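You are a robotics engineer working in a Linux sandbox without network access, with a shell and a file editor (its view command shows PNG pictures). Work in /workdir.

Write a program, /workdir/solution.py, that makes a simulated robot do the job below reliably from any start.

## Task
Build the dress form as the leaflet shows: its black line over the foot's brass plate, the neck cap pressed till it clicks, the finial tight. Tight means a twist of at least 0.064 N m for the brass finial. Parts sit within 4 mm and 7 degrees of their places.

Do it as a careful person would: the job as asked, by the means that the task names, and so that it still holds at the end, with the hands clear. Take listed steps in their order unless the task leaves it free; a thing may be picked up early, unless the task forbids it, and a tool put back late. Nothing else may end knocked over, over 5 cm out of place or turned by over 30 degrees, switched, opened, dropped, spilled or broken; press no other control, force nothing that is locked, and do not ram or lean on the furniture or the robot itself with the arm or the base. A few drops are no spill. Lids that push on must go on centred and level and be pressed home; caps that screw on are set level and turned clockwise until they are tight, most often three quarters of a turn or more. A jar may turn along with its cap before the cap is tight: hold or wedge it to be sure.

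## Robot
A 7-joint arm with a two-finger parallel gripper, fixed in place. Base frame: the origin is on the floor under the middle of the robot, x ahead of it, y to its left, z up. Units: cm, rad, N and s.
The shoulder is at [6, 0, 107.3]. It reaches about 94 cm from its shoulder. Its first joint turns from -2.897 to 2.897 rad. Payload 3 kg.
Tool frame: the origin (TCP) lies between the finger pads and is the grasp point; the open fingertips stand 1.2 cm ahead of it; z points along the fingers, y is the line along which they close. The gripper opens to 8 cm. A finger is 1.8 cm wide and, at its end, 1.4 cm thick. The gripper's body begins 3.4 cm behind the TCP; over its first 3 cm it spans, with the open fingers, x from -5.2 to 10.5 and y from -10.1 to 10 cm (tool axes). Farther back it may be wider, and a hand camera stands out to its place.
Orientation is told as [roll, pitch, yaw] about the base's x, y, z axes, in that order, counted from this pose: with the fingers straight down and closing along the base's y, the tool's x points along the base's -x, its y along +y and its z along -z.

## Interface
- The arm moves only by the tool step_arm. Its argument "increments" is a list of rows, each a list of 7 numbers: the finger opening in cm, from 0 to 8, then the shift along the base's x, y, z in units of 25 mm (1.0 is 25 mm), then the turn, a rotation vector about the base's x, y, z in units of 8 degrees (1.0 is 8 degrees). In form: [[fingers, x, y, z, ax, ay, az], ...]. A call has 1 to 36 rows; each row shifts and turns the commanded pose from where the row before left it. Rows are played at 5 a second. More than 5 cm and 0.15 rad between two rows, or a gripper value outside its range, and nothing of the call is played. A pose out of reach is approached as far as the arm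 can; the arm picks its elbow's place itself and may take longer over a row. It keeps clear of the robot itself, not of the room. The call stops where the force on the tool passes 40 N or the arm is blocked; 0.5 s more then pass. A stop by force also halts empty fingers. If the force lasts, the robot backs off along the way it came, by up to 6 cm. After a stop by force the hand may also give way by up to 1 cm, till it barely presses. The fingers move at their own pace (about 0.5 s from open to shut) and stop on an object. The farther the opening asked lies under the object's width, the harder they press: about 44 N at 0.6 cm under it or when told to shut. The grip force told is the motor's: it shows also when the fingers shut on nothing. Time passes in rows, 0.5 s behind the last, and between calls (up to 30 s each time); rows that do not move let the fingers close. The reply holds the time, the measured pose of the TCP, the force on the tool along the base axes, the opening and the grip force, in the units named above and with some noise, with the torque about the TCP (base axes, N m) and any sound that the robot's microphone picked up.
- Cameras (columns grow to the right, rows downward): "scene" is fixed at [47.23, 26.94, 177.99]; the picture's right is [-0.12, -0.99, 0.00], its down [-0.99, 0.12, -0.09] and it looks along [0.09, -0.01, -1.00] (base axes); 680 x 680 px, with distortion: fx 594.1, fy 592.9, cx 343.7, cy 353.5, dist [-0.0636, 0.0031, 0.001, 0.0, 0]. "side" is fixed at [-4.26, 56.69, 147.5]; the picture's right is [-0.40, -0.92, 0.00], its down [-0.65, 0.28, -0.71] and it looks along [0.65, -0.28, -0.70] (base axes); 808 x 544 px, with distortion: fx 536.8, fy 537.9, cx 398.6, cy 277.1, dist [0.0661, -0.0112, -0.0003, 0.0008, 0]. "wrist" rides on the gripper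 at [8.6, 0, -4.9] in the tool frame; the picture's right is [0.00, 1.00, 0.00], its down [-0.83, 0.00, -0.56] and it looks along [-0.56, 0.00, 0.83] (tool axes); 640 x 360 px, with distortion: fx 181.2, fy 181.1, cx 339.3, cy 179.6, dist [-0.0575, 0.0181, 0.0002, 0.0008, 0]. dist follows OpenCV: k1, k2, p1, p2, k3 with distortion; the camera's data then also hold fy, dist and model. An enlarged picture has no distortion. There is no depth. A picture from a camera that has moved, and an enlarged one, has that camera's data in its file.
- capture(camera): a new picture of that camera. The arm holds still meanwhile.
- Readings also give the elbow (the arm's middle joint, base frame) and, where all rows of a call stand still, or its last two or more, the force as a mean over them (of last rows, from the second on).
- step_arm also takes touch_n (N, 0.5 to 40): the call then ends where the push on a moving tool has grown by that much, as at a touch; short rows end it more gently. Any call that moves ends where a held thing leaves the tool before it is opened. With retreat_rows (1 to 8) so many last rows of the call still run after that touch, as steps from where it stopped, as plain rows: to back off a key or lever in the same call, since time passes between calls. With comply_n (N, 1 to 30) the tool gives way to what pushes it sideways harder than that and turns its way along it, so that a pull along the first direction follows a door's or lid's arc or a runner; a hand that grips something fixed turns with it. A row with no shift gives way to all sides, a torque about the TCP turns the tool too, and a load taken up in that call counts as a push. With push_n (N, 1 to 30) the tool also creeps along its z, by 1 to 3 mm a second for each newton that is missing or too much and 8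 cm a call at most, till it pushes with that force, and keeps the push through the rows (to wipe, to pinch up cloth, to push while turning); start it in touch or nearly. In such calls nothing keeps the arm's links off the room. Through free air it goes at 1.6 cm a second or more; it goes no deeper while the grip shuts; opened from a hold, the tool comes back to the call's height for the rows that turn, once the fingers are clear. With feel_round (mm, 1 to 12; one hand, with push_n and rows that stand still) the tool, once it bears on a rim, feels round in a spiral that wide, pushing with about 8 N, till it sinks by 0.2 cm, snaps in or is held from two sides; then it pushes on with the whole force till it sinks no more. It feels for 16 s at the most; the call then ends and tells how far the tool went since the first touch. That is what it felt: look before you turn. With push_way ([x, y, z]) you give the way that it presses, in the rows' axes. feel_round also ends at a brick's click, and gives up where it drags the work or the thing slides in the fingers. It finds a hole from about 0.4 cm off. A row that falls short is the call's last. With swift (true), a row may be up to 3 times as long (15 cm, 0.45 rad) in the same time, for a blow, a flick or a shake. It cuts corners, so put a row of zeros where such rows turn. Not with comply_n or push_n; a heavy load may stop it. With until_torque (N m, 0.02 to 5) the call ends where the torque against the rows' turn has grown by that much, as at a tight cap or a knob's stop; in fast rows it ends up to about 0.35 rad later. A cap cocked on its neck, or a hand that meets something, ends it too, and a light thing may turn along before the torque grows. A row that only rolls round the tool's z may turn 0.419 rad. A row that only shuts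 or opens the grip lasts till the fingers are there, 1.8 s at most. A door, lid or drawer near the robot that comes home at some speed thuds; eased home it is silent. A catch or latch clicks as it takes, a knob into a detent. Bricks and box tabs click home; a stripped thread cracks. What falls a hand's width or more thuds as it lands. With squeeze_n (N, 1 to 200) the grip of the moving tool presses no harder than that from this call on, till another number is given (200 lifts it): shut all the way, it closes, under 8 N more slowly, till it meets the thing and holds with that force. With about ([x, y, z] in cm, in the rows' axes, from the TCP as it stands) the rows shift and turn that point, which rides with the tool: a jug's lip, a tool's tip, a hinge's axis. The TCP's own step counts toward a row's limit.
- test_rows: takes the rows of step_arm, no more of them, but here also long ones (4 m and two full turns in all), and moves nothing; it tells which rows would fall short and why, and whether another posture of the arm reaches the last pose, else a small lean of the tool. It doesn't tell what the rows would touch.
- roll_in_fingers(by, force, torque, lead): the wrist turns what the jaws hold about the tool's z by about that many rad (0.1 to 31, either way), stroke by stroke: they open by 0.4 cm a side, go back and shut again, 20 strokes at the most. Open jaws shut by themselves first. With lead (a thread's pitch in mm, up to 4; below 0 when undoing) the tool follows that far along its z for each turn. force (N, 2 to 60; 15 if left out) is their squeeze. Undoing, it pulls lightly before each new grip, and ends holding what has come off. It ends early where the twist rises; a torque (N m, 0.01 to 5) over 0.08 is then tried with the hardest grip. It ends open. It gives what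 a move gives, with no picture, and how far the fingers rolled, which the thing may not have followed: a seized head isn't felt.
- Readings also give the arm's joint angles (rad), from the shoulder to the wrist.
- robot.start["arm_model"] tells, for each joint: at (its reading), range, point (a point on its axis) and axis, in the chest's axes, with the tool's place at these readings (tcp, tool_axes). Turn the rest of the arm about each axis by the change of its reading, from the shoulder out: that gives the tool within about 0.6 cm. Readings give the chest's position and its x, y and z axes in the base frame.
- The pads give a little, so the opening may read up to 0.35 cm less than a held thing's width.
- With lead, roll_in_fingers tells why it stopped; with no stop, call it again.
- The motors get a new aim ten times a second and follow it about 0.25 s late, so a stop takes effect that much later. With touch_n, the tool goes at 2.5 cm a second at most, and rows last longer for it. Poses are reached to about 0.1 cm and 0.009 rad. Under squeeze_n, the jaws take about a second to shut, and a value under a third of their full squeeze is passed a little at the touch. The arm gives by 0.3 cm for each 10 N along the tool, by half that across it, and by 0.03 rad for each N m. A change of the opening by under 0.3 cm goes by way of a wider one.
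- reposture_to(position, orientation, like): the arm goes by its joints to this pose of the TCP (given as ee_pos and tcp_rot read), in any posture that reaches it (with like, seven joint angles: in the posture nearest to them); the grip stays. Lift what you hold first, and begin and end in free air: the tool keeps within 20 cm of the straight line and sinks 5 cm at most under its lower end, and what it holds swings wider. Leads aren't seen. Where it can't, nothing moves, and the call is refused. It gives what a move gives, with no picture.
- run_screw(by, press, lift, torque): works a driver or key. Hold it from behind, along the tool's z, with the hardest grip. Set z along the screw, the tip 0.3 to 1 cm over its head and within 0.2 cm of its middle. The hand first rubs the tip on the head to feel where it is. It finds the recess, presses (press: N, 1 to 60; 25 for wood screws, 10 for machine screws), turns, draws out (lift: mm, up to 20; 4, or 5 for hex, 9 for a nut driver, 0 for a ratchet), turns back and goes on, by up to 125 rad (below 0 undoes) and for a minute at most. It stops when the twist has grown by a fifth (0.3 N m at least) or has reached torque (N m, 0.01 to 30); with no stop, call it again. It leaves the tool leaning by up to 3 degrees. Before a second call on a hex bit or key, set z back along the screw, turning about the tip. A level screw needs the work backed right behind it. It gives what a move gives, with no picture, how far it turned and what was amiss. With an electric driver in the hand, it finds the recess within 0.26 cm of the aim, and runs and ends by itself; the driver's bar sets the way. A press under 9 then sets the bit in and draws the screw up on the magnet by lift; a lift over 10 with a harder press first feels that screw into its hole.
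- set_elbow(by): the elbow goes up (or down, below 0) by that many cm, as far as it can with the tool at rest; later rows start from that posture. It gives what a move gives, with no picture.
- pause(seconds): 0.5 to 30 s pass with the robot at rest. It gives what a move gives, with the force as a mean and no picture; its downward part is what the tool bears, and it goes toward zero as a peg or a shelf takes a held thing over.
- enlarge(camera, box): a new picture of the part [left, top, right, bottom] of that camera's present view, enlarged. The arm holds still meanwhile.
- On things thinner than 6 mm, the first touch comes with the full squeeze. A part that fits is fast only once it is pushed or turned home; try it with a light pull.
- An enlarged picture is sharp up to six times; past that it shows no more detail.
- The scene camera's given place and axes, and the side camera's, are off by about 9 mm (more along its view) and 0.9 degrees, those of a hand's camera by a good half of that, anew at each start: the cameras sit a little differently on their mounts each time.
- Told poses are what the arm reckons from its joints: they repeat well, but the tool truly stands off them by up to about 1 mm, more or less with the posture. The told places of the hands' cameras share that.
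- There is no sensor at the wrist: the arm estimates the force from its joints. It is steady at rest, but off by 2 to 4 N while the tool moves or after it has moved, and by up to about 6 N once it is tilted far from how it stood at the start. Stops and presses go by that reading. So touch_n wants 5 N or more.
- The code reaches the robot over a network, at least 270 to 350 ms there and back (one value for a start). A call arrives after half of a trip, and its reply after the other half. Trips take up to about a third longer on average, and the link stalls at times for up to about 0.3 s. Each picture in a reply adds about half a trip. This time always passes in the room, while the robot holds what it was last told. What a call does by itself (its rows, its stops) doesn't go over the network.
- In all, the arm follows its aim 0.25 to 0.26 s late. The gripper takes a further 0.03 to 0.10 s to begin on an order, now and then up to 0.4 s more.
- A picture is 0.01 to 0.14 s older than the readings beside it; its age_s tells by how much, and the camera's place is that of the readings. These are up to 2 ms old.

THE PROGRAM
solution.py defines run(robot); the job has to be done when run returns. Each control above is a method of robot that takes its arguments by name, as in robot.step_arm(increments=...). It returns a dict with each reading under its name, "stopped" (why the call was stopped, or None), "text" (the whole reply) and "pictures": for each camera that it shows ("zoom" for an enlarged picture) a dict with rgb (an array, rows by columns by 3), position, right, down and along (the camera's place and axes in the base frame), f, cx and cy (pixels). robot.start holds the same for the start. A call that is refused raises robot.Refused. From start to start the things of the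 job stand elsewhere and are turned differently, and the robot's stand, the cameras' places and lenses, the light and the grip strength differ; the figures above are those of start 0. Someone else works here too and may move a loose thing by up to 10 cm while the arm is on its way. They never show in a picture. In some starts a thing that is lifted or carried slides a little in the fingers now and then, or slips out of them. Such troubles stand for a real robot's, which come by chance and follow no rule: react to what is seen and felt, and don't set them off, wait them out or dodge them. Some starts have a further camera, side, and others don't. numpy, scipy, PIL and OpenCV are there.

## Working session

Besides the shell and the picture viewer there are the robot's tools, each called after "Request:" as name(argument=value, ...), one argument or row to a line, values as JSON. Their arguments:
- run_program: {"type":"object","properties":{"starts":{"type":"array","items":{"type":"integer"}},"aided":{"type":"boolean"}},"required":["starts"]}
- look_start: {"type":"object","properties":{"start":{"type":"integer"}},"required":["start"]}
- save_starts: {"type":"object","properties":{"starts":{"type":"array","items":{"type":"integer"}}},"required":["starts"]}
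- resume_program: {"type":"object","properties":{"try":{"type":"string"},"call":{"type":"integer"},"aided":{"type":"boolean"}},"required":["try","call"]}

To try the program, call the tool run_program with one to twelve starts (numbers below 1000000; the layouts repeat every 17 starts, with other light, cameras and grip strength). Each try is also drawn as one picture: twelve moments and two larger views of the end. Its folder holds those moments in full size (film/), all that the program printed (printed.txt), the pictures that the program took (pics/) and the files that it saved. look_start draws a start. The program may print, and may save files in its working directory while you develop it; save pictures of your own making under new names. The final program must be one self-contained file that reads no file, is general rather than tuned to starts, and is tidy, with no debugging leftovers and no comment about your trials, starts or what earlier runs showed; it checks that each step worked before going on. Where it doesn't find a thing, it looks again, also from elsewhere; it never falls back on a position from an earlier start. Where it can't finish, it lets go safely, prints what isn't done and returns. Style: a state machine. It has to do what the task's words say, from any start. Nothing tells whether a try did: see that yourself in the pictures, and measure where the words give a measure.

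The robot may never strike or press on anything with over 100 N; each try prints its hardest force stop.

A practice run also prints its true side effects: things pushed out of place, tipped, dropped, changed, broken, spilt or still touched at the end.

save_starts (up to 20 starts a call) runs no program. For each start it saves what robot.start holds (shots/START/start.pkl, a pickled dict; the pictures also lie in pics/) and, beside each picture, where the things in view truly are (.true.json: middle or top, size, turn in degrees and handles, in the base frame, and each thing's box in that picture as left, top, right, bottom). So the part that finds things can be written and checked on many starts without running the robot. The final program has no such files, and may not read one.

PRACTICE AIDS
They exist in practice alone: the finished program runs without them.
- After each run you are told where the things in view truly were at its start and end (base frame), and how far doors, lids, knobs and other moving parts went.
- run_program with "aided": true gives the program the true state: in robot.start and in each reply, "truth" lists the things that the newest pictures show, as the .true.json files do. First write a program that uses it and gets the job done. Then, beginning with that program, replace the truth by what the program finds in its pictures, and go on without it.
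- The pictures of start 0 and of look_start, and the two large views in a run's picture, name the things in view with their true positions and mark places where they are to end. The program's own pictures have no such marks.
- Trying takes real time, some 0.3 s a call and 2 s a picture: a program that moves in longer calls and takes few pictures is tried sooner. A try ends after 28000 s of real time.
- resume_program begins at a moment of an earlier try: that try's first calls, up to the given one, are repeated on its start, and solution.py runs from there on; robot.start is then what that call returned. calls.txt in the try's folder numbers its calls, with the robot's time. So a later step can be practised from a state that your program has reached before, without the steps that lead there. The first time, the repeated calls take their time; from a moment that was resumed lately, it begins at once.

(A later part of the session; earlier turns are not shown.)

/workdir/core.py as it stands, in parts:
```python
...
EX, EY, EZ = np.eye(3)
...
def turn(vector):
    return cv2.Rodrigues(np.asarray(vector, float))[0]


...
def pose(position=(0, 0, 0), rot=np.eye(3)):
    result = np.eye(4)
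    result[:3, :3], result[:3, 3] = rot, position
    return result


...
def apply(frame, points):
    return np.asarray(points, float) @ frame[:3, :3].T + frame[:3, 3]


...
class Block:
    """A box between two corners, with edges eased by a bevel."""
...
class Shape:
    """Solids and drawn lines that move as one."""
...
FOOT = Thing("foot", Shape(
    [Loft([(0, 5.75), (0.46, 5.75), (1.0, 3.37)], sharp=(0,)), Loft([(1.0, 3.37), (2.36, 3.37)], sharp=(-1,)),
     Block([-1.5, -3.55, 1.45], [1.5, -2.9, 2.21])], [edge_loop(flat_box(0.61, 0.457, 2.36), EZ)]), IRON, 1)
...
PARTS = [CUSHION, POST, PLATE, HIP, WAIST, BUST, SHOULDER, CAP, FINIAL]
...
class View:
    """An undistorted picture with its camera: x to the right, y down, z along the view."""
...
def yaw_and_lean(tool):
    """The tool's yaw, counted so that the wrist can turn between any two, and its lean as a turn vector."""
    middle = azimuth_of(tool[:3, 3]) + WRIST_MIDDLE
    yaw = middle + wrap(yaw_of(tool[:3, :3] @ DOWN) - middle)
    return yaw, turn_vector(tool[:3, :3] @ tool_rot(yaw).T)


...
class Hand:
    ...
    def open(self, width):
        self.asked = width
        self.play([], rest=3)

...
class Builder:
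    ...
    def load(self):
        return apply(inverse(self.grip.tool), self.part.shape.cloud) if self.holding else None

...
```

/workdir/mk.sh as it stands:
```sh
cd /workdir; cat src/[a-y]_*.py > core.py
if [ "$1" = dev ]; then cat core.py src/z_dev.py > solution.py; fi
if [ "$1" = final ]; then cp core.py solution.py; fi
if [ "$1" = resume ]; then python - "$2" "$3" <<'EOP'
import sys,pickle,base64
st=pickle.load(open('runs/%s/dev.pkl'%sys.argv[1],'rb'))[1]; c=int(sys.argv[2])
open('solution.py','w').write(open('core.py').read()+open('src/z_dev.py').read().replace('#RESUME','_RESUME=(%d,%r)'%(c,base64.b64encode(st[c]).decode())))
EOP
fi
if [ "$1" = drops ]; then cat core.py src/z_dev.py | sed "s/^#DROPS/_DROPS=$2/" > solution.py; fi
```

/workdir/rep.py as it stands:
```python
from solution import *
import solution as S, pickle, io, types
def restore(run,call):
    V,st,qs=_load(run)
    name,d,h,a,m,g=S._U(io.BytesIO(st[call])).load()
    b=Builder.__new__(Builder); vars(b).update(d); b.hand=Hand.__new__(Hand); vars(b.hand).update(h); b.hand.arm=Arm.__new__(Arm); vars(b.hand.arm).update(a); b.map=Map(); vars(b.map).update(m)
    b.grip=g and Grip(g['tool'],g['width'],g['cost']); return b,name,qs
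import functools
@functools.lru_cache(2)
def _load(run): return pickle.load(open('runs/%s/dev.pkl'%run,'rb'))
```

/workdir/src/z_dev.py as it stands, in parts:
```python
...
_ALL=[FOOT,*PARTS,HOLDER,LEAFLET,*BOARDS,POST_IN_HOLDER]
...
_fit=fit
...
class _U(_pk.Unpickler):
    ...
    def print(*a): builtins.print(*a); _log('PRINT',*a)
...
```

```bash
cd /workdir && cat src/e_find.py
```

```text
# ---------------------------------------------------------------- finding things

CONVINCING, PLAUSIBLE = 0.68, 0.45


def edge_field(view, middle, half, zoom):
    """The edges in a square of the picture, resized: complex numbers of their strength and doubled direction."""
    shrunk = cv2.GaussianBlur(view.tones, (0, 0), 0.4 / zoom) if zoom < 0.7 else view.tones
    matrix = np.hstack([zoom * np.eye(2), (half - zoom * middle)[:, None]])
    tones = cv2.warpAffine(shrunk, matrix, (2 * half + 1, 2 * half + 1), borderMode=cv2.BORDER_REPLICATE)
    slopes = (cv2.Sobel(tones, cv2.CV_32F, 1, 0) + 1j * cv2.Sobel(tones, cv2.CV_32F, 0, 1)) / 8
    doubled = (slopes ** 2).sum(axis=-1)
    size, angle = np.sqrt(np.abs(doubled)), np.angle(doubled) / 2
    rows, columns = np.indices(size.shape, np.float32)
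    beside = [cv2.remap(size, columns + k * np.cos(angle), rows + k * np.sin(angle), cv2.INTER_LINEAR) for k in (-1, 1, -3, 3)]
    sharp = np.maximum(size - np.minimum(*beside[2:]), 0) * (size >= np.maximum(*beside[:2]))
    field = doubled / (size ** 2 + 1e-12) * sharp ** 2 / (sharp ** 2 + View.FAINT ** 2)
    return cv2.GaussianBlur(np.dstack([field.real, field.imag]).astype(np.float32), (0, 0), 1.3) * 3.2


def slide(shape, frames, view, reach):
    """Shifts each pose level, by up to reach, to where its outline best meets the picture's edges.

    Gives the scores and the shifted poses, the best first.
    """
    middles = [apply(frame, shape.middle) for frame in frames]
    centre = np.mean(middles, axis=0)
    zoom = min((20 + 4 * shape.radius) / (shape.radius * view.scale(centre)), 1.0)
    steps = int(reach * view.scale(centre) * zoom) + 1
    half = int(1.5 * shape.radius * view.scale(centre) * zoom) + steps + 4
    field = edge_field(view, view.project(centre), half, zoom)
    windows = np.lib.stride_tricks.sliding_window_view(field, (2 * steps + 1,) * 2, (0, 1))
    result = []
    for frame, middle in zip(frames, middles):
        _, pixels, across, _ = view.outline(shape, frame, 3 / zoom)
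        at = np.clip(np.round((pixels - view.project(centre)) * zoom).astype(int) + half - steps, 0, len(windows) - 1)
        doubled = np.float32([across[:, 0] ** 2 - across[:, 1] ** 2, 2 * across[:, 0] * across[:, 1]]).T
        scores = np.tensordot(doubled, windows[at[:, 1], at[:, 0]], 2) / (len(at) + 10)
        row, column = np.unravel_index(scores.argmax(), scores.shape)
        place = view.ground(view.project(middle) + (np.array([column, row]) - steps) / zoom, middle[2])
        result.append((scores.max(), shifted(frame, place - middle)))
    return sorted(result, key=lambda item: -item[0])


def leanings(thing, frame):
    """The pose leant to all sides, as on the edge of a board."""
    middle = apply(frame, thing.shape.middle)
    angles = (11 * DEG,) if thing.shape.radius > 2 else (14 * DEG, 28 * DEG)
    return [twisted(frame, np.r_[0, 0, 0, angle * heading(way)], middle) for angle in angles for way in np.arange(8) * np.pi / 4]


def settle_on(thing, frames, views, reach):
    """The best fit that grows from these guesses, with its support."""
    best = [frame for _, frame in slide(thing.shape, frames, views[0], reach)[:3]]
    leant = slide(thing.shape, [lean for frame in best[:2] for lean in leanings(thing, frame)], views[0], 0.8)
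    fits = [fit(thing.shape, frame, views, [0.5, 0.5, 0.5, 0.1, 0.1, 0.2], 0.3) for frame in best + [f for _, f in leant[:3]]]
    return max(((support(thing.shape, frame, views).mean(), frame) for frame in fits), key=lambda item: item[0])


class Overview:
    """Enlarged pictures of one camera, joined into a view straight down on the table around middle."""
    PER_CM, COARSE = 14, 0.5

    def __init__(self, pictures, middle, reach, camera):
        size, eye = 2 * self.PER_CM * reach, camera[:3, 3]
        down = pose(eye, np.column_stack([-EY, -EX, -EZ]))
        f = self.PER_CM * (eye[2] - TABLE)
        cx, cy = size / 2 - self.PER_CM * (middle - eye) @ down[:3, :2]
        rays = camera[:3, :3].T @ down[:3, :3] @ np.linalg.inv([[f, 0, cx], [0, f, cy], [0, 0, 1]])
        total = np.zeros((size, size, 4), np.float32)
        for picture in pictures:
            rows, columns = picture["rgb"].shape[:2]
            weight = np.outer(np.hanning(rows), np.hanning(columns)).astype(np.float32)[..., None]
            lens = np.array([[picture["f"], 0, picture["cx"]], [0, picture["f"], picture["cy"]], [0, 0, 1]])
            total += cv2.warpPerspective(np.dstack([picture["rgb"] * weight, weight]), lens @ rays, (size, size),
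                                         flags=cv2.INTER_LINEAR | cv2.WARP_INVERSE_MAP)
        rgb = (total[..., :3] / np.maximum(total[..., 3:], 1e-12)).astype(np.uint8)
        self.view = View({"rgb": rgb, "f": f, "cx": cx, "cy": cy}, down)
        half = int(size * self.COARSE / 2)
        self.field = cv2.split(edge_field(self.view, np.full(2, size / 2), half, self.COARSE))
        tones = cv2.resize(self.view.tones, self.field[0].shape, interpolation=cv2.INTER_AREA)
        inner = tones[half // 3:-half // 3:4, half // 3:-half // 3:4].reshape(-1, 3)
        wood = (inner[:, 2] > 0.25) & (inner[:, 1] < 0.5)
        self.table = np.median(inner[wood] if wood.any() else inner, axis=0)
        self.tones = tones - self.table
        self.unclaimed, self.on_boards = np.ones_like(self.field[0]), np.zeros_like(self.field[0])

    def likeness(self, thing, tones):
        spread = np.float32([0.3, 0.07, 0.1]) + 0.15 * np.abs(thing.colour)
        return 1 / (1 + (((tones - thing.colour) / spread) ** 2).sum(axis=-1) / 2)

    def tint(self, thing, frame):
        """How well the colour where the thing would be matches the thing's."""
        points = apply(frame, thing.shape.middle + 0.8 * (thing.shape.cloud - thing.shape.middle))
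        tones = self.view.sample(self.view.tones, self.view.project(points)[None])[0]
        return self.likeness(thing, np.median(tones, axis=0) - self.table)

    def paint(self, mask, shape, frame, value):
        pixels = self.view.project(apply(frame, shape.cloud)) * self.COARSE
        cv2.fillConvexPoly(mask, cv2.convexHull(pixels.astype(np.int32)), value)

    def cross_out(self, shape, frame):
        """Nothing else is sought where this shape shows."""
        self.paint(self.unclaimed, shape, frame, 0)

    def shows(self, thing, frame):
        return settle_on(thing, [frame], [self.view], 1.0)[0] > (PLAUSIBLE + CONVINCING) / 2

    def outlined(self, thing, rot):
        """For each place, how well its edges meet the thing's outline from straight above, at the best yaw."""
        shape = HOLDER.shape if thing is POST_IN_HOLDER else thing.shape
        half = int(1.3 * shape.radius * self.PER_CM * self.COARSE) + 3
        _, pixels, across, _ = self.view.outline(shape, thing.resting(rot, self.view.eye, TABLE), 2 / self.COARSE)
        offsets, across = (pixels - self.view.centre) * self.COARSE @ [1, 1j], across @ [1, 1j]
        score = 0
        for spin in np.exp(1j * thing.yaws(rot)):
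            kernel = np.zeros((2 * half + 1,) * 2, complex)
            at = np.round(offsets * spin) + half * (1 + 1j)
            np.add.at(kernel, (at.imag.astype(int), at.real.astype(int)), (across * spin) ** 2 / len(at))
            score = np.maximum(score, cv2.filter2D(self.field[0], -1, kernel.real) + cv2.filter2D(self.field[1], -1, kernel.imag))
        return score

    def spots(self, thing, orientations, count):
        """Pixels with much of the thing's colour within an outline like its own, the likeliest first."""
        width = thing.shape.width * self.PER_CM * self.COARSE
        coloured = cv2.blur(self.likeness(thing, self.tones), (int(0.8 * width) | 1,) * 2)
        score = np.max([self.outlined(thing, rot) for rot in orientations], axis=0) * np.sqrt(coloured) * self.unclaimed
        if thing is POST_IN_HOLDER:
            score *= cv2.erode(self.on_boards, np.ones((int(width),) * 2)) + 0.2
        for _ in range(count):
            peak = cv2.minMaxLoc(score)[3]
            cv2.circle(score, peak, int(width / 2 + 1.5 * self.PER_CM * self.COARSE), 0, -1)
            yield np.array(peak) / self.COARSE

    def guesses(self, thing, orientations, count):
        """Poses of the thing in these orientations, with their scores, up to the first convincing one."""
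        levels = [thing.resting(rot, (0, 0), TABLE + BOARD_TOP / 2) for rot in orientations]
        for pixel in self.spots(thing, orientations, count):
            spot = self.view.ground(pixel, TABLE + thing.shape.width / 2)
            frames = [upright([spot[0], spot[1], 0], yaw) @ level for level in levels for yaw in thing.yaws(level)]
            score, frame = settle_on(thing, frames, [self.view], 3.0)
            score *= self.tint(thing, frame) ** 0.1 * (0.85 if is_down(frame) else 1)
            yield score, thing, frame
            if score > CONVINCING:
                return

    def locate(self, things):
        """The poses of those of the things that show, sought upright first; no two get the same place."""
        guesses, found = [], {}
        for lying, count, enough in ((False, 5, CONVINCING), (False, 14, CONVINCING), (True, 5, PLAUSIBLE)):
            for thing in things:
                if thing not in found and (thing.lying() or not lying):
                    guesses += self.guesses(thing, thing.lying() if lying else [np.eye(3)], count)
            for score, thing, frame in sorted(guesses, key=lambda guess: -guess[0]):
                pixel = np.clip(self.view.project(apply(frame, thing.shape.middle)) * self.COARSE, 0, len(self.tones) - 1)
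                if score > enough and thing not in found and self.unclaimed[int(pixel[1]), int(pixel[0])]:
                    found[thing] = frame
                    self.cross_out(thing.shape, frame)
        return found

    def boards(self):
        frames = []
        for pixel in self.spots(BOARDS[0], [np.eye(3)], 6):
            guesses = [upright(self.view.ground(pixel, TABLE), yaw) for yaw in BOARDS[0].yaws(np.eye(3))]
            frame = slide(BOARDS[0].shape, guesses, self.view, 3.0)[0][1]
            frame = fit(BOARDS[0].shape, frame, [self.view], [2, 2, 0.01, 0.001, 0.001, 0.1], 0.6)
            if support(BOARDS[0].shape, frame, [self.view], 0.2)[0] > 0.4:
                self.paint(self.on_boards, BOARDS[0].shape, frame, 1)
                frames.append(frame)
            if len(frames) == len(BOARDS):
                break
        return dict(zip(BOARDS, frames))

    def leaflet(self):
        """The leaflet covers what is white and near print; it faces the robot, more or less."""
        span = int(7 * self.PER_CM * self.COARSE)
        white = (self.tones[..., 0] > -0.25) & (self.tones[..., 2] < -0.2)
        ink = np.hypot(*self.field) * (cv2.blur(np.float32(white), (span // 2,) * 2) > 0.5)
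        printed = cv2.blur(np.float32(white), (span // 4,) * 2) * np.minimum(cv2.blur(ink, (span, span)) / 0.14, 1) ** 2
        printed = np.pad(printed[1:-1, 1:-1], 1)
        peak = cv2.minMaxLoc(cv2.blur(ink * printed, (5 * span,) * 2, borderType=cv2.BORDER_CONSTANT))[3]
        spot = self.view.ground(np.array(peak) / self.COARSE, TABLE + 12)
        face = np.array([(x, 0, z) for x in np.arange(-25, 26, 2.5) for z in np.arange(-18.75, 19, 2.5)])
        weights = np.where(LEAFLET.shape.solids[0].contains(face, -0.01), 1.0, -1.0)
        shifts = np.array([(x, y, 0) for x in range(-20, 21, 2) for y in range(-20, 21, 2)])
        guesses = []
        for yaw in azimuth_of(spot) + np.arange(-135, -44, 3) * DEG:
            frame = LEAFLET.resting(turn(yaw * EZ) @ LEAFLET_LEAN, spot, TABLE)
            scores = self.view.sample(printed, self.view.project(apply(frame, face) + shifts[:, None]) * self.COARSE) @ weights
            guesses.append((scores.max(), shifted(frame, shifts[scores.argmax()])))
        frames = [frame for _, frame in sorted(guesses, key=lambda guess: -guess[0])[:10]]
        frame = fit(LEAFLET.shape, slide(LEAFLET.shape, frames, self.view, 5)[0][1], [self.view], [1, 1, 1, 0.02, 0.02, 0.02], 0.6)
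        return {LEAFLET: frame} if support(LEAFLET.shape, frame, [self.view], 0.3)[0] > 0.6 else {}


def line_shows(thing, frame, view):
    """From 1 where a section's black line shows where this pose puts it, to -1 where it should and does not."""
    heights = np.linspace(0.3, thing.line[-1, 2] - 0.3, 16)
    points = apply(frame, np.column_stack([0 * heights, np.interp(heights, thing.line[:, 2], thing.line[:, 1]), heights]))
    facing = unit(view.eye - points) @ -frame[:3, 1] > 0.2
    shown = facing & view.shows(view.project(points)) & ~view.hidden(points, thing.shape, frame)
    if shown.sum() < 4:
        return 0.0
    across = points[shown, None] + np.linspace(-0.6, 0.6, 25)[:, None] * frame[:3, 0]
    profile = np.median(view.sample(view.tones, view.project(across))[..., 0], axis=0)
    darkness = min(profile[:6].max(), profile[-6:].max()) - np.convolve(profile, np.ones(3) / 3, "same")[8:17].min()
    return np.clip((darkness - 0.27) / 0.15, -1, 1)


def rightway(thing, frame, views):
    """A section's pose, or the same turned front to back, as its black line tells; and how clearly it tells."""
    other = twisted(frame, np.r_[0, 0, 0, np.pi * frame[:3, 2]], apply(frame, (thing.shape.low + thing.shape.high) / 2))
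    frames = [frame, fit(thing.shape, other, views, [0.5, 0.5, 0.3, 0.05, 0.05, 0.1], 0.3)]
    merits = [sum(line_shows(thing, f, view) for view in views) + 3 * support(thing.shape, f, views).mean() for f in frames]
    return frames[int(np.argmax(merits))], abs(merits[0] - merits[1])


def recognise(thing, rough, views, reach):
    """The thing's pose in close views, within reach of a rough one, with its support."""
    middle = apply(rough, thing.shape.middle)
    frames = [twisted(rough, np.r_[0, 0, 0, spin * rough[:3, 2]], middle) for spin in thing.yaws(np.eye(3))]
    results = [settle_on(thing, frames, views, reach)]
    if middle[2] < TABLE + 6 and (results[0][0] < CONVINCING or is_down(results[0][1])):
        for rot, height in itertools.product([np.eye(3)] + thing.lying(), (TABLE, TABLE + BOARD_TOP)):
            frames = [thing.resting(turn(yaw * EZ) @ rot, middle, height) for yaw in thing.yaws(rot)]
            results.append(settle_on(thing, frames, views, reach))
    return max(results, key=lambda item: item[0] - 0.04 * is_down(item[1]))


def in_hand(thing, expected, view):
    """A held thing's pose in the tool's frame, with its support. It can only have slid between the pads."""
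    def refined(frame, error):
        frame = fit(thing.shape, frame, [view], [0.15, 0.03, 0.2, 0.012, 0.04, 0.03], error, view.tool)
        return support(thing.shape, frame, [view])[0], inverse(view.tool) @ frame

    results = [refined(view.tool @ expected, 0.15)]
    if results[0][0] < CONVINCING:
        frames = [view.tool @ pose((x, 0, z), turn(pitch * DEG * EY)) @ expected for x, z, pitch in itertools.product(
            (-0.5, 0, 0.5), (-0.4, 0, 0.4, 0.8, 1.2), (-36, -27, -18, -9, 0, 9, 18, 27, 36))]
        frames.sort(key=lambda frame: -support(thing.shape, frame, [view], 0.15)[0])
        results += [(score - 0.03, held) for score, held in (refined(frame, 0.25) for frame in frames[:5])]
    return max(results, key=lambda item: item[0])


def plate_side(frame, views):
    """The foot's yaw that puts its brass plate where the views show most brass."""
    yaws = np.arange(0, 360, 2) * DEG
    face = [(x, y, z) for x in np.linspace(-1.4, 1.4, 9) for y, z in ((-3.55, 1.6), (-3.55, 2.05), (-3.45, 2.21))]
    points = np.array([apply(upright(frame[:3, 3], yaw), face) for yaw in yaws])
    brass = []
    for view in views:
        facing = unit(view.eye - frame[:3, 3]) @ np.array([heading(yaw - 90 * DEG) for yaw in yaws]).T > -0.1
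        top = view.sample(view.tones, view.project(apply(frame, [[(x, y, 2.36) for x in (-2, 2) for y in (-2, 2)]])))
        yellow = view.sample(view.tones, view.project(points))[..., 2] - np.median(top[..., 2])
        brass.append(facing * yellow.clip(0, 0.6).mean(axis=1))
    return yaws[np.sum(brass, axis=0).argmax()]


def turned_in_form(part, places, views):
    """The pose of a part in the finished form, which may have turned about the form's axis."""
    covers = [view.covers for view in views]
    for view in views:
        view.covers = view.covers + [(other.shape, places[other]) for other in PARTS if other is not part]
    frames = [places[part] @ upright((0, 0, 0), spin * DEG) for spin in range(-28, 29, 2)]
    frame = max(frames, key=lambda frame: support(part.shape, frame, views, 0.1, due=0.01).mean())
    frame = fit(part.shape, frame, views, [0.1, 0.1, 0.03, 0.005, 0.005, 0.1], 0.15)
    for view, before in zip(views, covers):
        view.covers = before
    return frame
```

```bash
cd /workdir && cat t22.py && python t22.py 'runs/021_*' 2>&1 | head -40; grep -h "fit seat" runs/021_start159/log.txt | head -20; ls runs | tail -15
```

```text
from rep import *
import glob,sys
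np.set_printoptions(precision=2,suppress=True,sign='+')
for d in sorted(glob.glob(sys.argv[1])):
    V,st,qs=pickle.load(open(d+'/dev.pkl','rb'))
    F=[v['truth'] for v in V if v['thing']==0 and v['truth']][-1]; Ff=upright(F['centre'],F['yaw']*DEG); out=[]; last=None
    for v in V:
        t=S._ALL[v['thing']]; T=v['truth']
        if T is None or t not in PARTS[1:] : continue
        o=apply(inverse(Ff),T['centre'])-(t.shape.low+t.shape.high)/2
        if np.hypot(*o[:2])<7 and abs(T['centre'][2]-74-t.seat-t.shape.middle[2])<0.9 and v['tag'] in('rec','seat'):
            s='%s%+.1f%+.1f/%d'%(t.name[:2],o[0],o[1],T['tilt'])
            if s!=last: out.append(s)
            last=s
    print(d[-3:],' '.join(out))
153 po-0.0+0.0/0 ov-0.0+0.0/0 hi+0.0+0.1/0 wa+0.1+0.1/0 bu+0.1+0.1/0 sh+0.1+0.1/0 ne+0.1+0.1/0 ne+0.1+0.0/0 fi+0.1+0.0/0
154 po-0.0+0.0/0 ov-0.1-0.0/0 hi-0.1+0.1/0 wa-0.2+0.1/0 bu-0.1+0.2/0 sh-0.2+0.1/0 ne-0.3+0.1/0 fi-0.3+0.1/0 fi-0.0+0.0/0
155 po+0.1-0.0/0 ov+0.1-0.0/0 hi+0.2-0.0/0 wa+0.2-0.1/0 bu+0.2-0.2/0 sh+0.2-0.2/0 ne+0.2-0.2/0 fi+0.2-0.2/0 fi+0.1-0.0/0
156 po+0.1+0.1/0 ov+0.1+0.1/0 hi+0.1+0.1/0 wa+0.1+0.0/0 bu+0.0+0.0/0 sh-0.0+0.1/0 ne+0.1+0.1/0 fi+0.1+0.1/0 fi-0.0+0.0/0
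157 po-0.1+0.0/0 ov-0.1+0.0/0 hi-0.1+0.0/0 wa-0.2+0.0/0 bu-0.2-0.1/0 sh-0.3+0.0/0 ne-0.3+0.0/0 fi-0.4+0.2/0 fi-0.1+0.0/0
158 
159 po-0.1-0.1/0 ov-0.1-0.1/0 hi+0.0-0.0/0 wa+0.0-0.1/0 bu-0.0-0.2/0 sh-0.0-0.3/0 ne+0.0-0.2/0 fi+2.2-2.9/7 fi+3.0-3.2/9 fi+4.0-4.2/12
160 po-0.0+0.0/0 ov-0.0+0.0/0 hi-0.1+0.0/0 wa-0.1-0.1/0 bu-0.0-0.1/0 sh+0.0-0.2/0 ne-0.0-0.2/0 fi-0.0-0.2/0 fi-0.0+0.0/0
162 po-0.1-0.1/0 ov-0.1-0.1/0 hi+0.0-0.0/0 wa-0.0-0.0/0 bu+0.0+0.0/0 sh+0.1+0.0/0 ne+0.1-0.0/0 ne+0.0-0.1/0 ne+0.1-0.0/0 fi+0.1-0.0/0 fi-0.0+0.0/0
164 po-0.1+0.1/0 ov-0.0+0.1/0 ov-0.0+0.0/0 hi+0.0+0.1/0 wa+0.0+0.1/0 bu-0.0+0.2/0 sh-0.0-0.1/0 bu-0.1-0.1/0 sh-0.1-0.2/0 ne-0.1-0.1/0 fi-0.1-0.1/0 fi-0.0+0.0/0
166 po-0.0+0.1/0 ov-0.0+0.1/0 ov-0.0+0.0/0 hi-0.0+0.0/0 wa-0.1-0.0/0 bu-0.2-0.0/0 sh-0.2-0.0/0 ne-0.2-0.0/0
167 po+0.0-0.1/0 ov-0.0+0.0/0 hi+0.1-0.0/0 wa+0.1+0.0/0 bu-0.0-0.0/0 sh+0.1-0.1/0
   fit seat foot [0.86] moved [ 0.03  0.01 -0.  ] 0.1 err [ 0.04 -0.01 -0.01] yaw -0.2 tilt 0.0/0
   fit seat foot [0.77] moved [0.01 0.01 0.  ] -0.0 err [ 0.05  0.   -0.01] yaw -0.2 tilt 0.1/0
   fit seat post [0.75] moved [0.05 0.02 0.  ] 0.1 err [0.12 0.11 0.01] yaw -0.4 tilt 0.4/0
   fit seat oval plate [0.88] moved [-0.02  0.04 -0.  ] 0.1 err [0.08 0.09 0.04] yaw 0.5 tilt 0.3/0
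   fit seat hip section [0.75] moved [ 0.02 -0.01 -0.  ] -0.1 err [ 0.16 -0.05 -0.01] yaw -0.1 tilt 0.2/0
   fit seat waist section [0.74] moved [0.01 0.04 0.  ] -0.0 err [ 0.12  0.09 -0.01] yaw -0.4 tilt 0.5/0
   fit seat bust section [0.79] moved [ 0.08 -0.06 -0.  ] -0.0 err [ 0.15  0.04 -0.03] yaw -0.1 tilt 0.4/0
   fit seat shoulder section [0.78] moved [ 0.04 -0.06  0.  ] -0.3 err [ 0.06  0.02 -0.03] yaw -0.3 tilt 0.1/0
   fit seat neck cap [0.81] moved [ 0.07  0.02 -0.  ] 0.0 err [0.15 0.04 0.03] yaw 0.0 tilt 0.7/0
020_start148
020_start150
020_start152
021_start153
021_start154
021_start155
021_start156
021_start157
021_start158
021_start159
021_start160
021_start162
021_start164
021_start166
021_start167
```

```bash
cd /workdir && cat t24.py; grep -n -A45 "SEAT finial" runs/021_start159/log.txt | cut -c1-230 | head -70
```

```text
from rep import *
b,name,qs=restore('021_start158',164); print(name)
p=POST; fr=b.map[p]; room=b.room(p); print(fr, b.map[FOOT][:3,3], azimuth_of(fr[:3,3])/DEG)
for f in (fr,fr@POST_END_FOR_END):
  gs=sorted(grips_of(p,f),key=lambda g:g.cost); print(len(gs))
  for g in gs[:6]:
    load=apply(inverse(g.tool),p.shape.cloud); t=f@g.tool
    gaps,j,spare=room.gaps([t,backed_off(t),cleared(backed_off(t)),cleared(t,load)],g.opening)
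    print('p%.0f w%.1f'%(np.arctan2(g.tool[2,0],-g.tool[2,2])/DEG,g.width),t[:3,3],gaps,spare,distances_to(finger_blocks(g.opening)+GRIPPER_BODY,apply(inverse(t),room.points)))
446:== #722 t=1436 real 2003 SEAT finial  j3 -0.04 dq 0.05 
447-   in_hand 0.86 shift [-0.01  0.01  0.  ] turn [ 0.03 -0.03  0.03] err [ 0.07  0.1  -0.09] yaw 0.0 tilt 0.1/0
448-   fit seat neck cap [0.81] moved [ 0.07  0.02 -0.  ] 0.0 err [0.15 0.04 0.03] yaw 0.0 tilt 0.7/0
449-     #730 step_arm {'touch_n': 6} [59.02, 36.27, 107.04] F [-0.6, -0.6, 0.4] open 2.18 stopped in row 8: the force on the tool changed by as much as was asked; the commanded pose now lies on the row's line, as far along as the
450-   creep from [0.   0.   1.18] to [0.05 0.04 0.72] turn [-0.28  0.1  -0.03]
451-     #731 step_arm {'push_n': 10} [59.06, 36.24, 107.0] F [0.0, 0.5, 8.7] open 2.18 
452-     #732 step_arm {'push_n': 10, 'feel_round': 4} [59.13, 36.22, 106.97] F [-0.2, -0.7, 8.4] open 2.18 the tool went since the first touch: [0.09, -0.01, -0.01]
453-== #734 t=1470 real 2083 INSPECT finial  j3 -0.02 dq 0.02 
454-   recognise finial 0.47 [0.47] moved [ 0.21 -0.83  0.19] err [-3.07 -1.38  0.41] yaw 0.0 tilt 10.9/7 cpu 0.1
455-   recognise finial 0.16 [0.21 0.1 ] moved [-0.88  1.33  0.71] err [-4.69  0.05  1.08] yaw 0.0 tilt 30.1/9 cpu 0.2
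456-PRINT finial, inspect: it is not where it was thought to be
457-== #738 t=1476 real 2100 RECOVER finial  j3 -0.01 dq 0.01 
458-== #740 t=1479 real 2107 CHOOSE finial  j3 -0.00 dq 0.00 
459-== #740 t=1479 real 2107 SEEK finial  j3 -0.00 dq 0.00 
460-   located finial [25.6  -5.87 74.42] tilt 14 err [-38.89 -43.48 -30.32] yaw 0.0 tilt 13.8/12
461-== #758 t=1498 real 2150 INSPECT finial  j3 -0.05 dq 0.07 
462-   recognise finial 0.41 [0.41] moved [-0.7   0.87  1.79] err [-38.03 -42.86 -30.85] yaw 0.0 tilt 144.9/12 cpu 1.3
463-   recognise finial 0.21 [0.31 0.12] moved [2.3  0.95 0.42] err [-35.3  -42.27 -30.16] yaw 0.0 tilt 39.9/12 cpu 1.6
464-PRINT finial, inspect: it is not where it was thought to be
465-== #766 t=1527 real 2176 RECOVER finial  j3 0.13 dq 0.13 
466-== #768 t=1532 real 2179 CHOOSE finial  j3 0.12 dq 0.12 
467-== #768 t=1532 real 2179 SEEK finial  j3 0.12 dq 0.12 
468-   located finial
469-== #781 t=1545 real 2200 INSPECT finial  j3 0.13 dq 0.13 
470-   recognise finial 0.22 [0.22] moved [-1.93  0.27  0.69] err [-41.7   15.96 -30.13] yaw 0.0 tilt 76.5/12 cpu 1.0
471-   recognise finial 0.16 [0.28 0.03] moved [-2.31 -1.28 -0.41] err [-41.64  14.23 -30.53] yaw 0.0 tilt 39.2/12 cpu 1.7
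472-PRINT finial, inspect: it is not where it was thought to be
473-== #791 t=1567 real 2220 RECOVER finial  j3 0.18 dq 0.17 
474-== #793 t=1572 real 2223 CHOOSE finial  j3 0.17 dq 0.16 
475-== #793 t=1572 real 2223 SEEK finial  j3 0.17 dq 0.16 
476-   located finial [21.97  7.1  74.42] tilt 15 err [-42.2  -30.83 -30.33] yaw 0.0 tilt 15.1/12
477-== #806 t=1584 real 2256 INSPECT finial  j3 -0.02 dq 0.02 
478-   recognise finial 0.40 [0.4] moved [ 4.71 -0.27  0.33] err [-36.54 -31.44 -30.88] yaw 0.0 tilt 74.0/12 cpu 1.1
479-   recognise finial 0.22 [0.23 0.21] moved [ 0.85  0.69 -0.19] err [-39.12 -29.18 -30.62] yaw 0.0 tilt 26.8/12 cpu 1.7
480-PRINT finial, inspect: it is not where it was thought to be
481-== #812 t=1611 real 2279 RECOVER finial  j3 0.16 dq 0.16 
482-== #814 t=1616 real 2282 CHOOSE finial  j3 0.17 dq 0.17 
483-== #814 t=1616 real 2282 SEEK finial  j3 0.17 dq 0.17 
484-   located finial
485-== #822 t=1624 real 2298 INSPECT finial  j3 0.06 dq 0.06 
486-   recognise finial 0.38 [0.38] moved [ 1.78 -0.25  0.37] err [-3.68 -1.63  0.14] yaw 0.0 tilt 2.5/12 cpu 0.2
487-   recognise finial 0.20 [0.25 0.16] moved [ 2.31 -1.28 -0.02] err [-3.07 -3.22 -0.37] yaw 0.0 tilt 26.0/12 cpu 0.3
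488-PRINT finial, inspect: it is not where it was thought to be
489-== #826 t=1635 real 2307 RECOVER finial  j3 0.16 dq 0.15 
490-== #828 t=1639 real 2310 CHOOSE finial  j3 0.15 dq 0.14 
491-== #828 t=1639 real 2310 SEEK finial  j3 0.15 dq 0.14 
```

```bash
cd /workdir && sh mk.sh dev && cat > t25.py <<'EOF'
from rep import *
import glob,sys
np.set_printoptions(precision=3,suppress=True,sign='+')
def view_of(v):
    rgb=cv2.imdecode(v['jpg'],1)[:,:,::-1]
    w=View(dict(rgb=np.ascontiguousarray(rgb),f=v['f'],cx=v['centre'][0],cy=v['centre'][1]),v['camera'],v['tool'])
    w.covers=[(S._ALL[c[0]].shape if isinstance(c[0],int) else Shape([Block(*b) for b in c]),f) for c,f in v['covers']]
    return w
R=collections.defaultdict(list)
for d in sorted(glob.glob('runs/02[01]_*')):
    run=d[5:]; V,st,qs=pickle.load(open(d+'/dev.pkl','rb'))
    for i,v in enumerate(V):
        if v['tag']!='seat' or v['truth'] is None or V[i-1]['tag']!='hand': continue
        c=max(k for k in st if k<v['call']); b,name,_=restore(run,c); t=S._ALL[v['thing']]
        if t is FOOT or name!='SEAT': continue
        w=view_of(v); f0=b.map[t]; h=V[i-1]; p=S._ALL[h['thing']]
        if h['truth'] is None: continue
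        he=apply(h['frame'],(p.shape.low+p.shape.high)/2)-h['truth']['centre']
        yaw=yaw_and_lean(w.tool)[0]; Rz=turn(yaw*EZ); piv=pose(apply(f0,t.shape.middle),Rz)
        for key,sl in dict(none=None,old=[.15,.15,.01],a=[.15,.15,.1],b=[.05,.15,.1],c=[.03,.15,.15],d=[.08,.15,.05],e=[.03,.05,.1]).items():
            f=f0 if sl is None else S._fit(t.shape,f0,[w],sl+[.003,.003,.02],0.2,piv)
            e=apply(f,(t.shape.low+t.shape.high)/2)-v['truth']['centre']
            if np.abs(e).max()<0.6 and np.abs(he).max()<0.6: R[key].append(np.r_[e@Rz,(e-he)@Rz,PARTS.index(t)])
for k,v in R.items():
    v=np.array(v); print(k,len(v),'mean',v[:,:6].mean(0),'rms',np.sqrt((v[:,:6]**2).mean(0)),'max',np.abs(v[:,3:5]).max(0))
    print('     by part rel x',np.array([v[v[:,6]==i,3].mean() for i in range(1,8)]))
EOF
python t25.py
```

```text
none 171 mean [+0.008 +0.001 -0.02  -0.027 +0.003 +0.032] rms [+0.074 +0.061 +0.055 +0.083 +0.057 +0.07 ] max [+0.417 +0.262]
     by part rel x [-0.006 -0.035 -0.029 -0.026 -0.041 -0.052 -0.011]
old 171 mean [+0.029 +0.006 -0.02  -0.006 +0.008 +0.032] rms [+0.087 +0.065 +0.055 +0.086 +0.064 +0.07 ] max [+0.4   +0.189]
     by part rel x [+0.009 -0.024 +0.002 -0.013 -0.017 -0.03  +0.019]
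a 171 mean [+0.025 +0.006 -0.015 -0.01  +0.008 +0.037] rms [+0.075 +0.065 +0.071 +0.072 +0.064 +0.091] max [+0.245 +0.185]
     by part rel x [-0.005 -0.023 +0.007 -0.012 -0.016 -0.024 -0.004]
b 171 mean [+0.023 +0.006 -0.012 -0.012 +0.008 +0.04 ] rms [+0.078 +0.065 +0.069 +0.077 +0.064 +0.091] max [+0.394 +0.188]
     by part rel x [-0.006 -0.024 +0.002 -0.013 -0.019 -0.026 -0.002]
c 171 mean [+0.019 +0.006 -0.002 -0.016 +0.008 +0.05 ] rms [+0.076 +0.066 +0.075 +0.078 +0.064 +0.101] max [+0.409 +0.201]
     by part rel x [-0.01  -0.026 -0.005 -0.016 -0.027 -0.031 -0.004]
d 171 mean [+0.026 +0.006 -0.019 -0.009 +0.008 +0.034] rms [+0.078 +0.065 +0.059 +0.076 +0.064 +0.077] max [+0.366 +0.187]
     by part rel x [+0.004 -0.024 +0.003 -0.014 -0.018 -0.027 +0.002]
e 171 mean [+0.02  +0.005 -0.007 -0.015 +0.007 +0.045] rms [+0.076 +0.067 +0.068 +0.078 +0.064 +0.093] max [+0.41  +0.222]
     by part rel x [-0.006 -0.026 -0.005 -0.015 -0.026 -0.032 -0.003]
```

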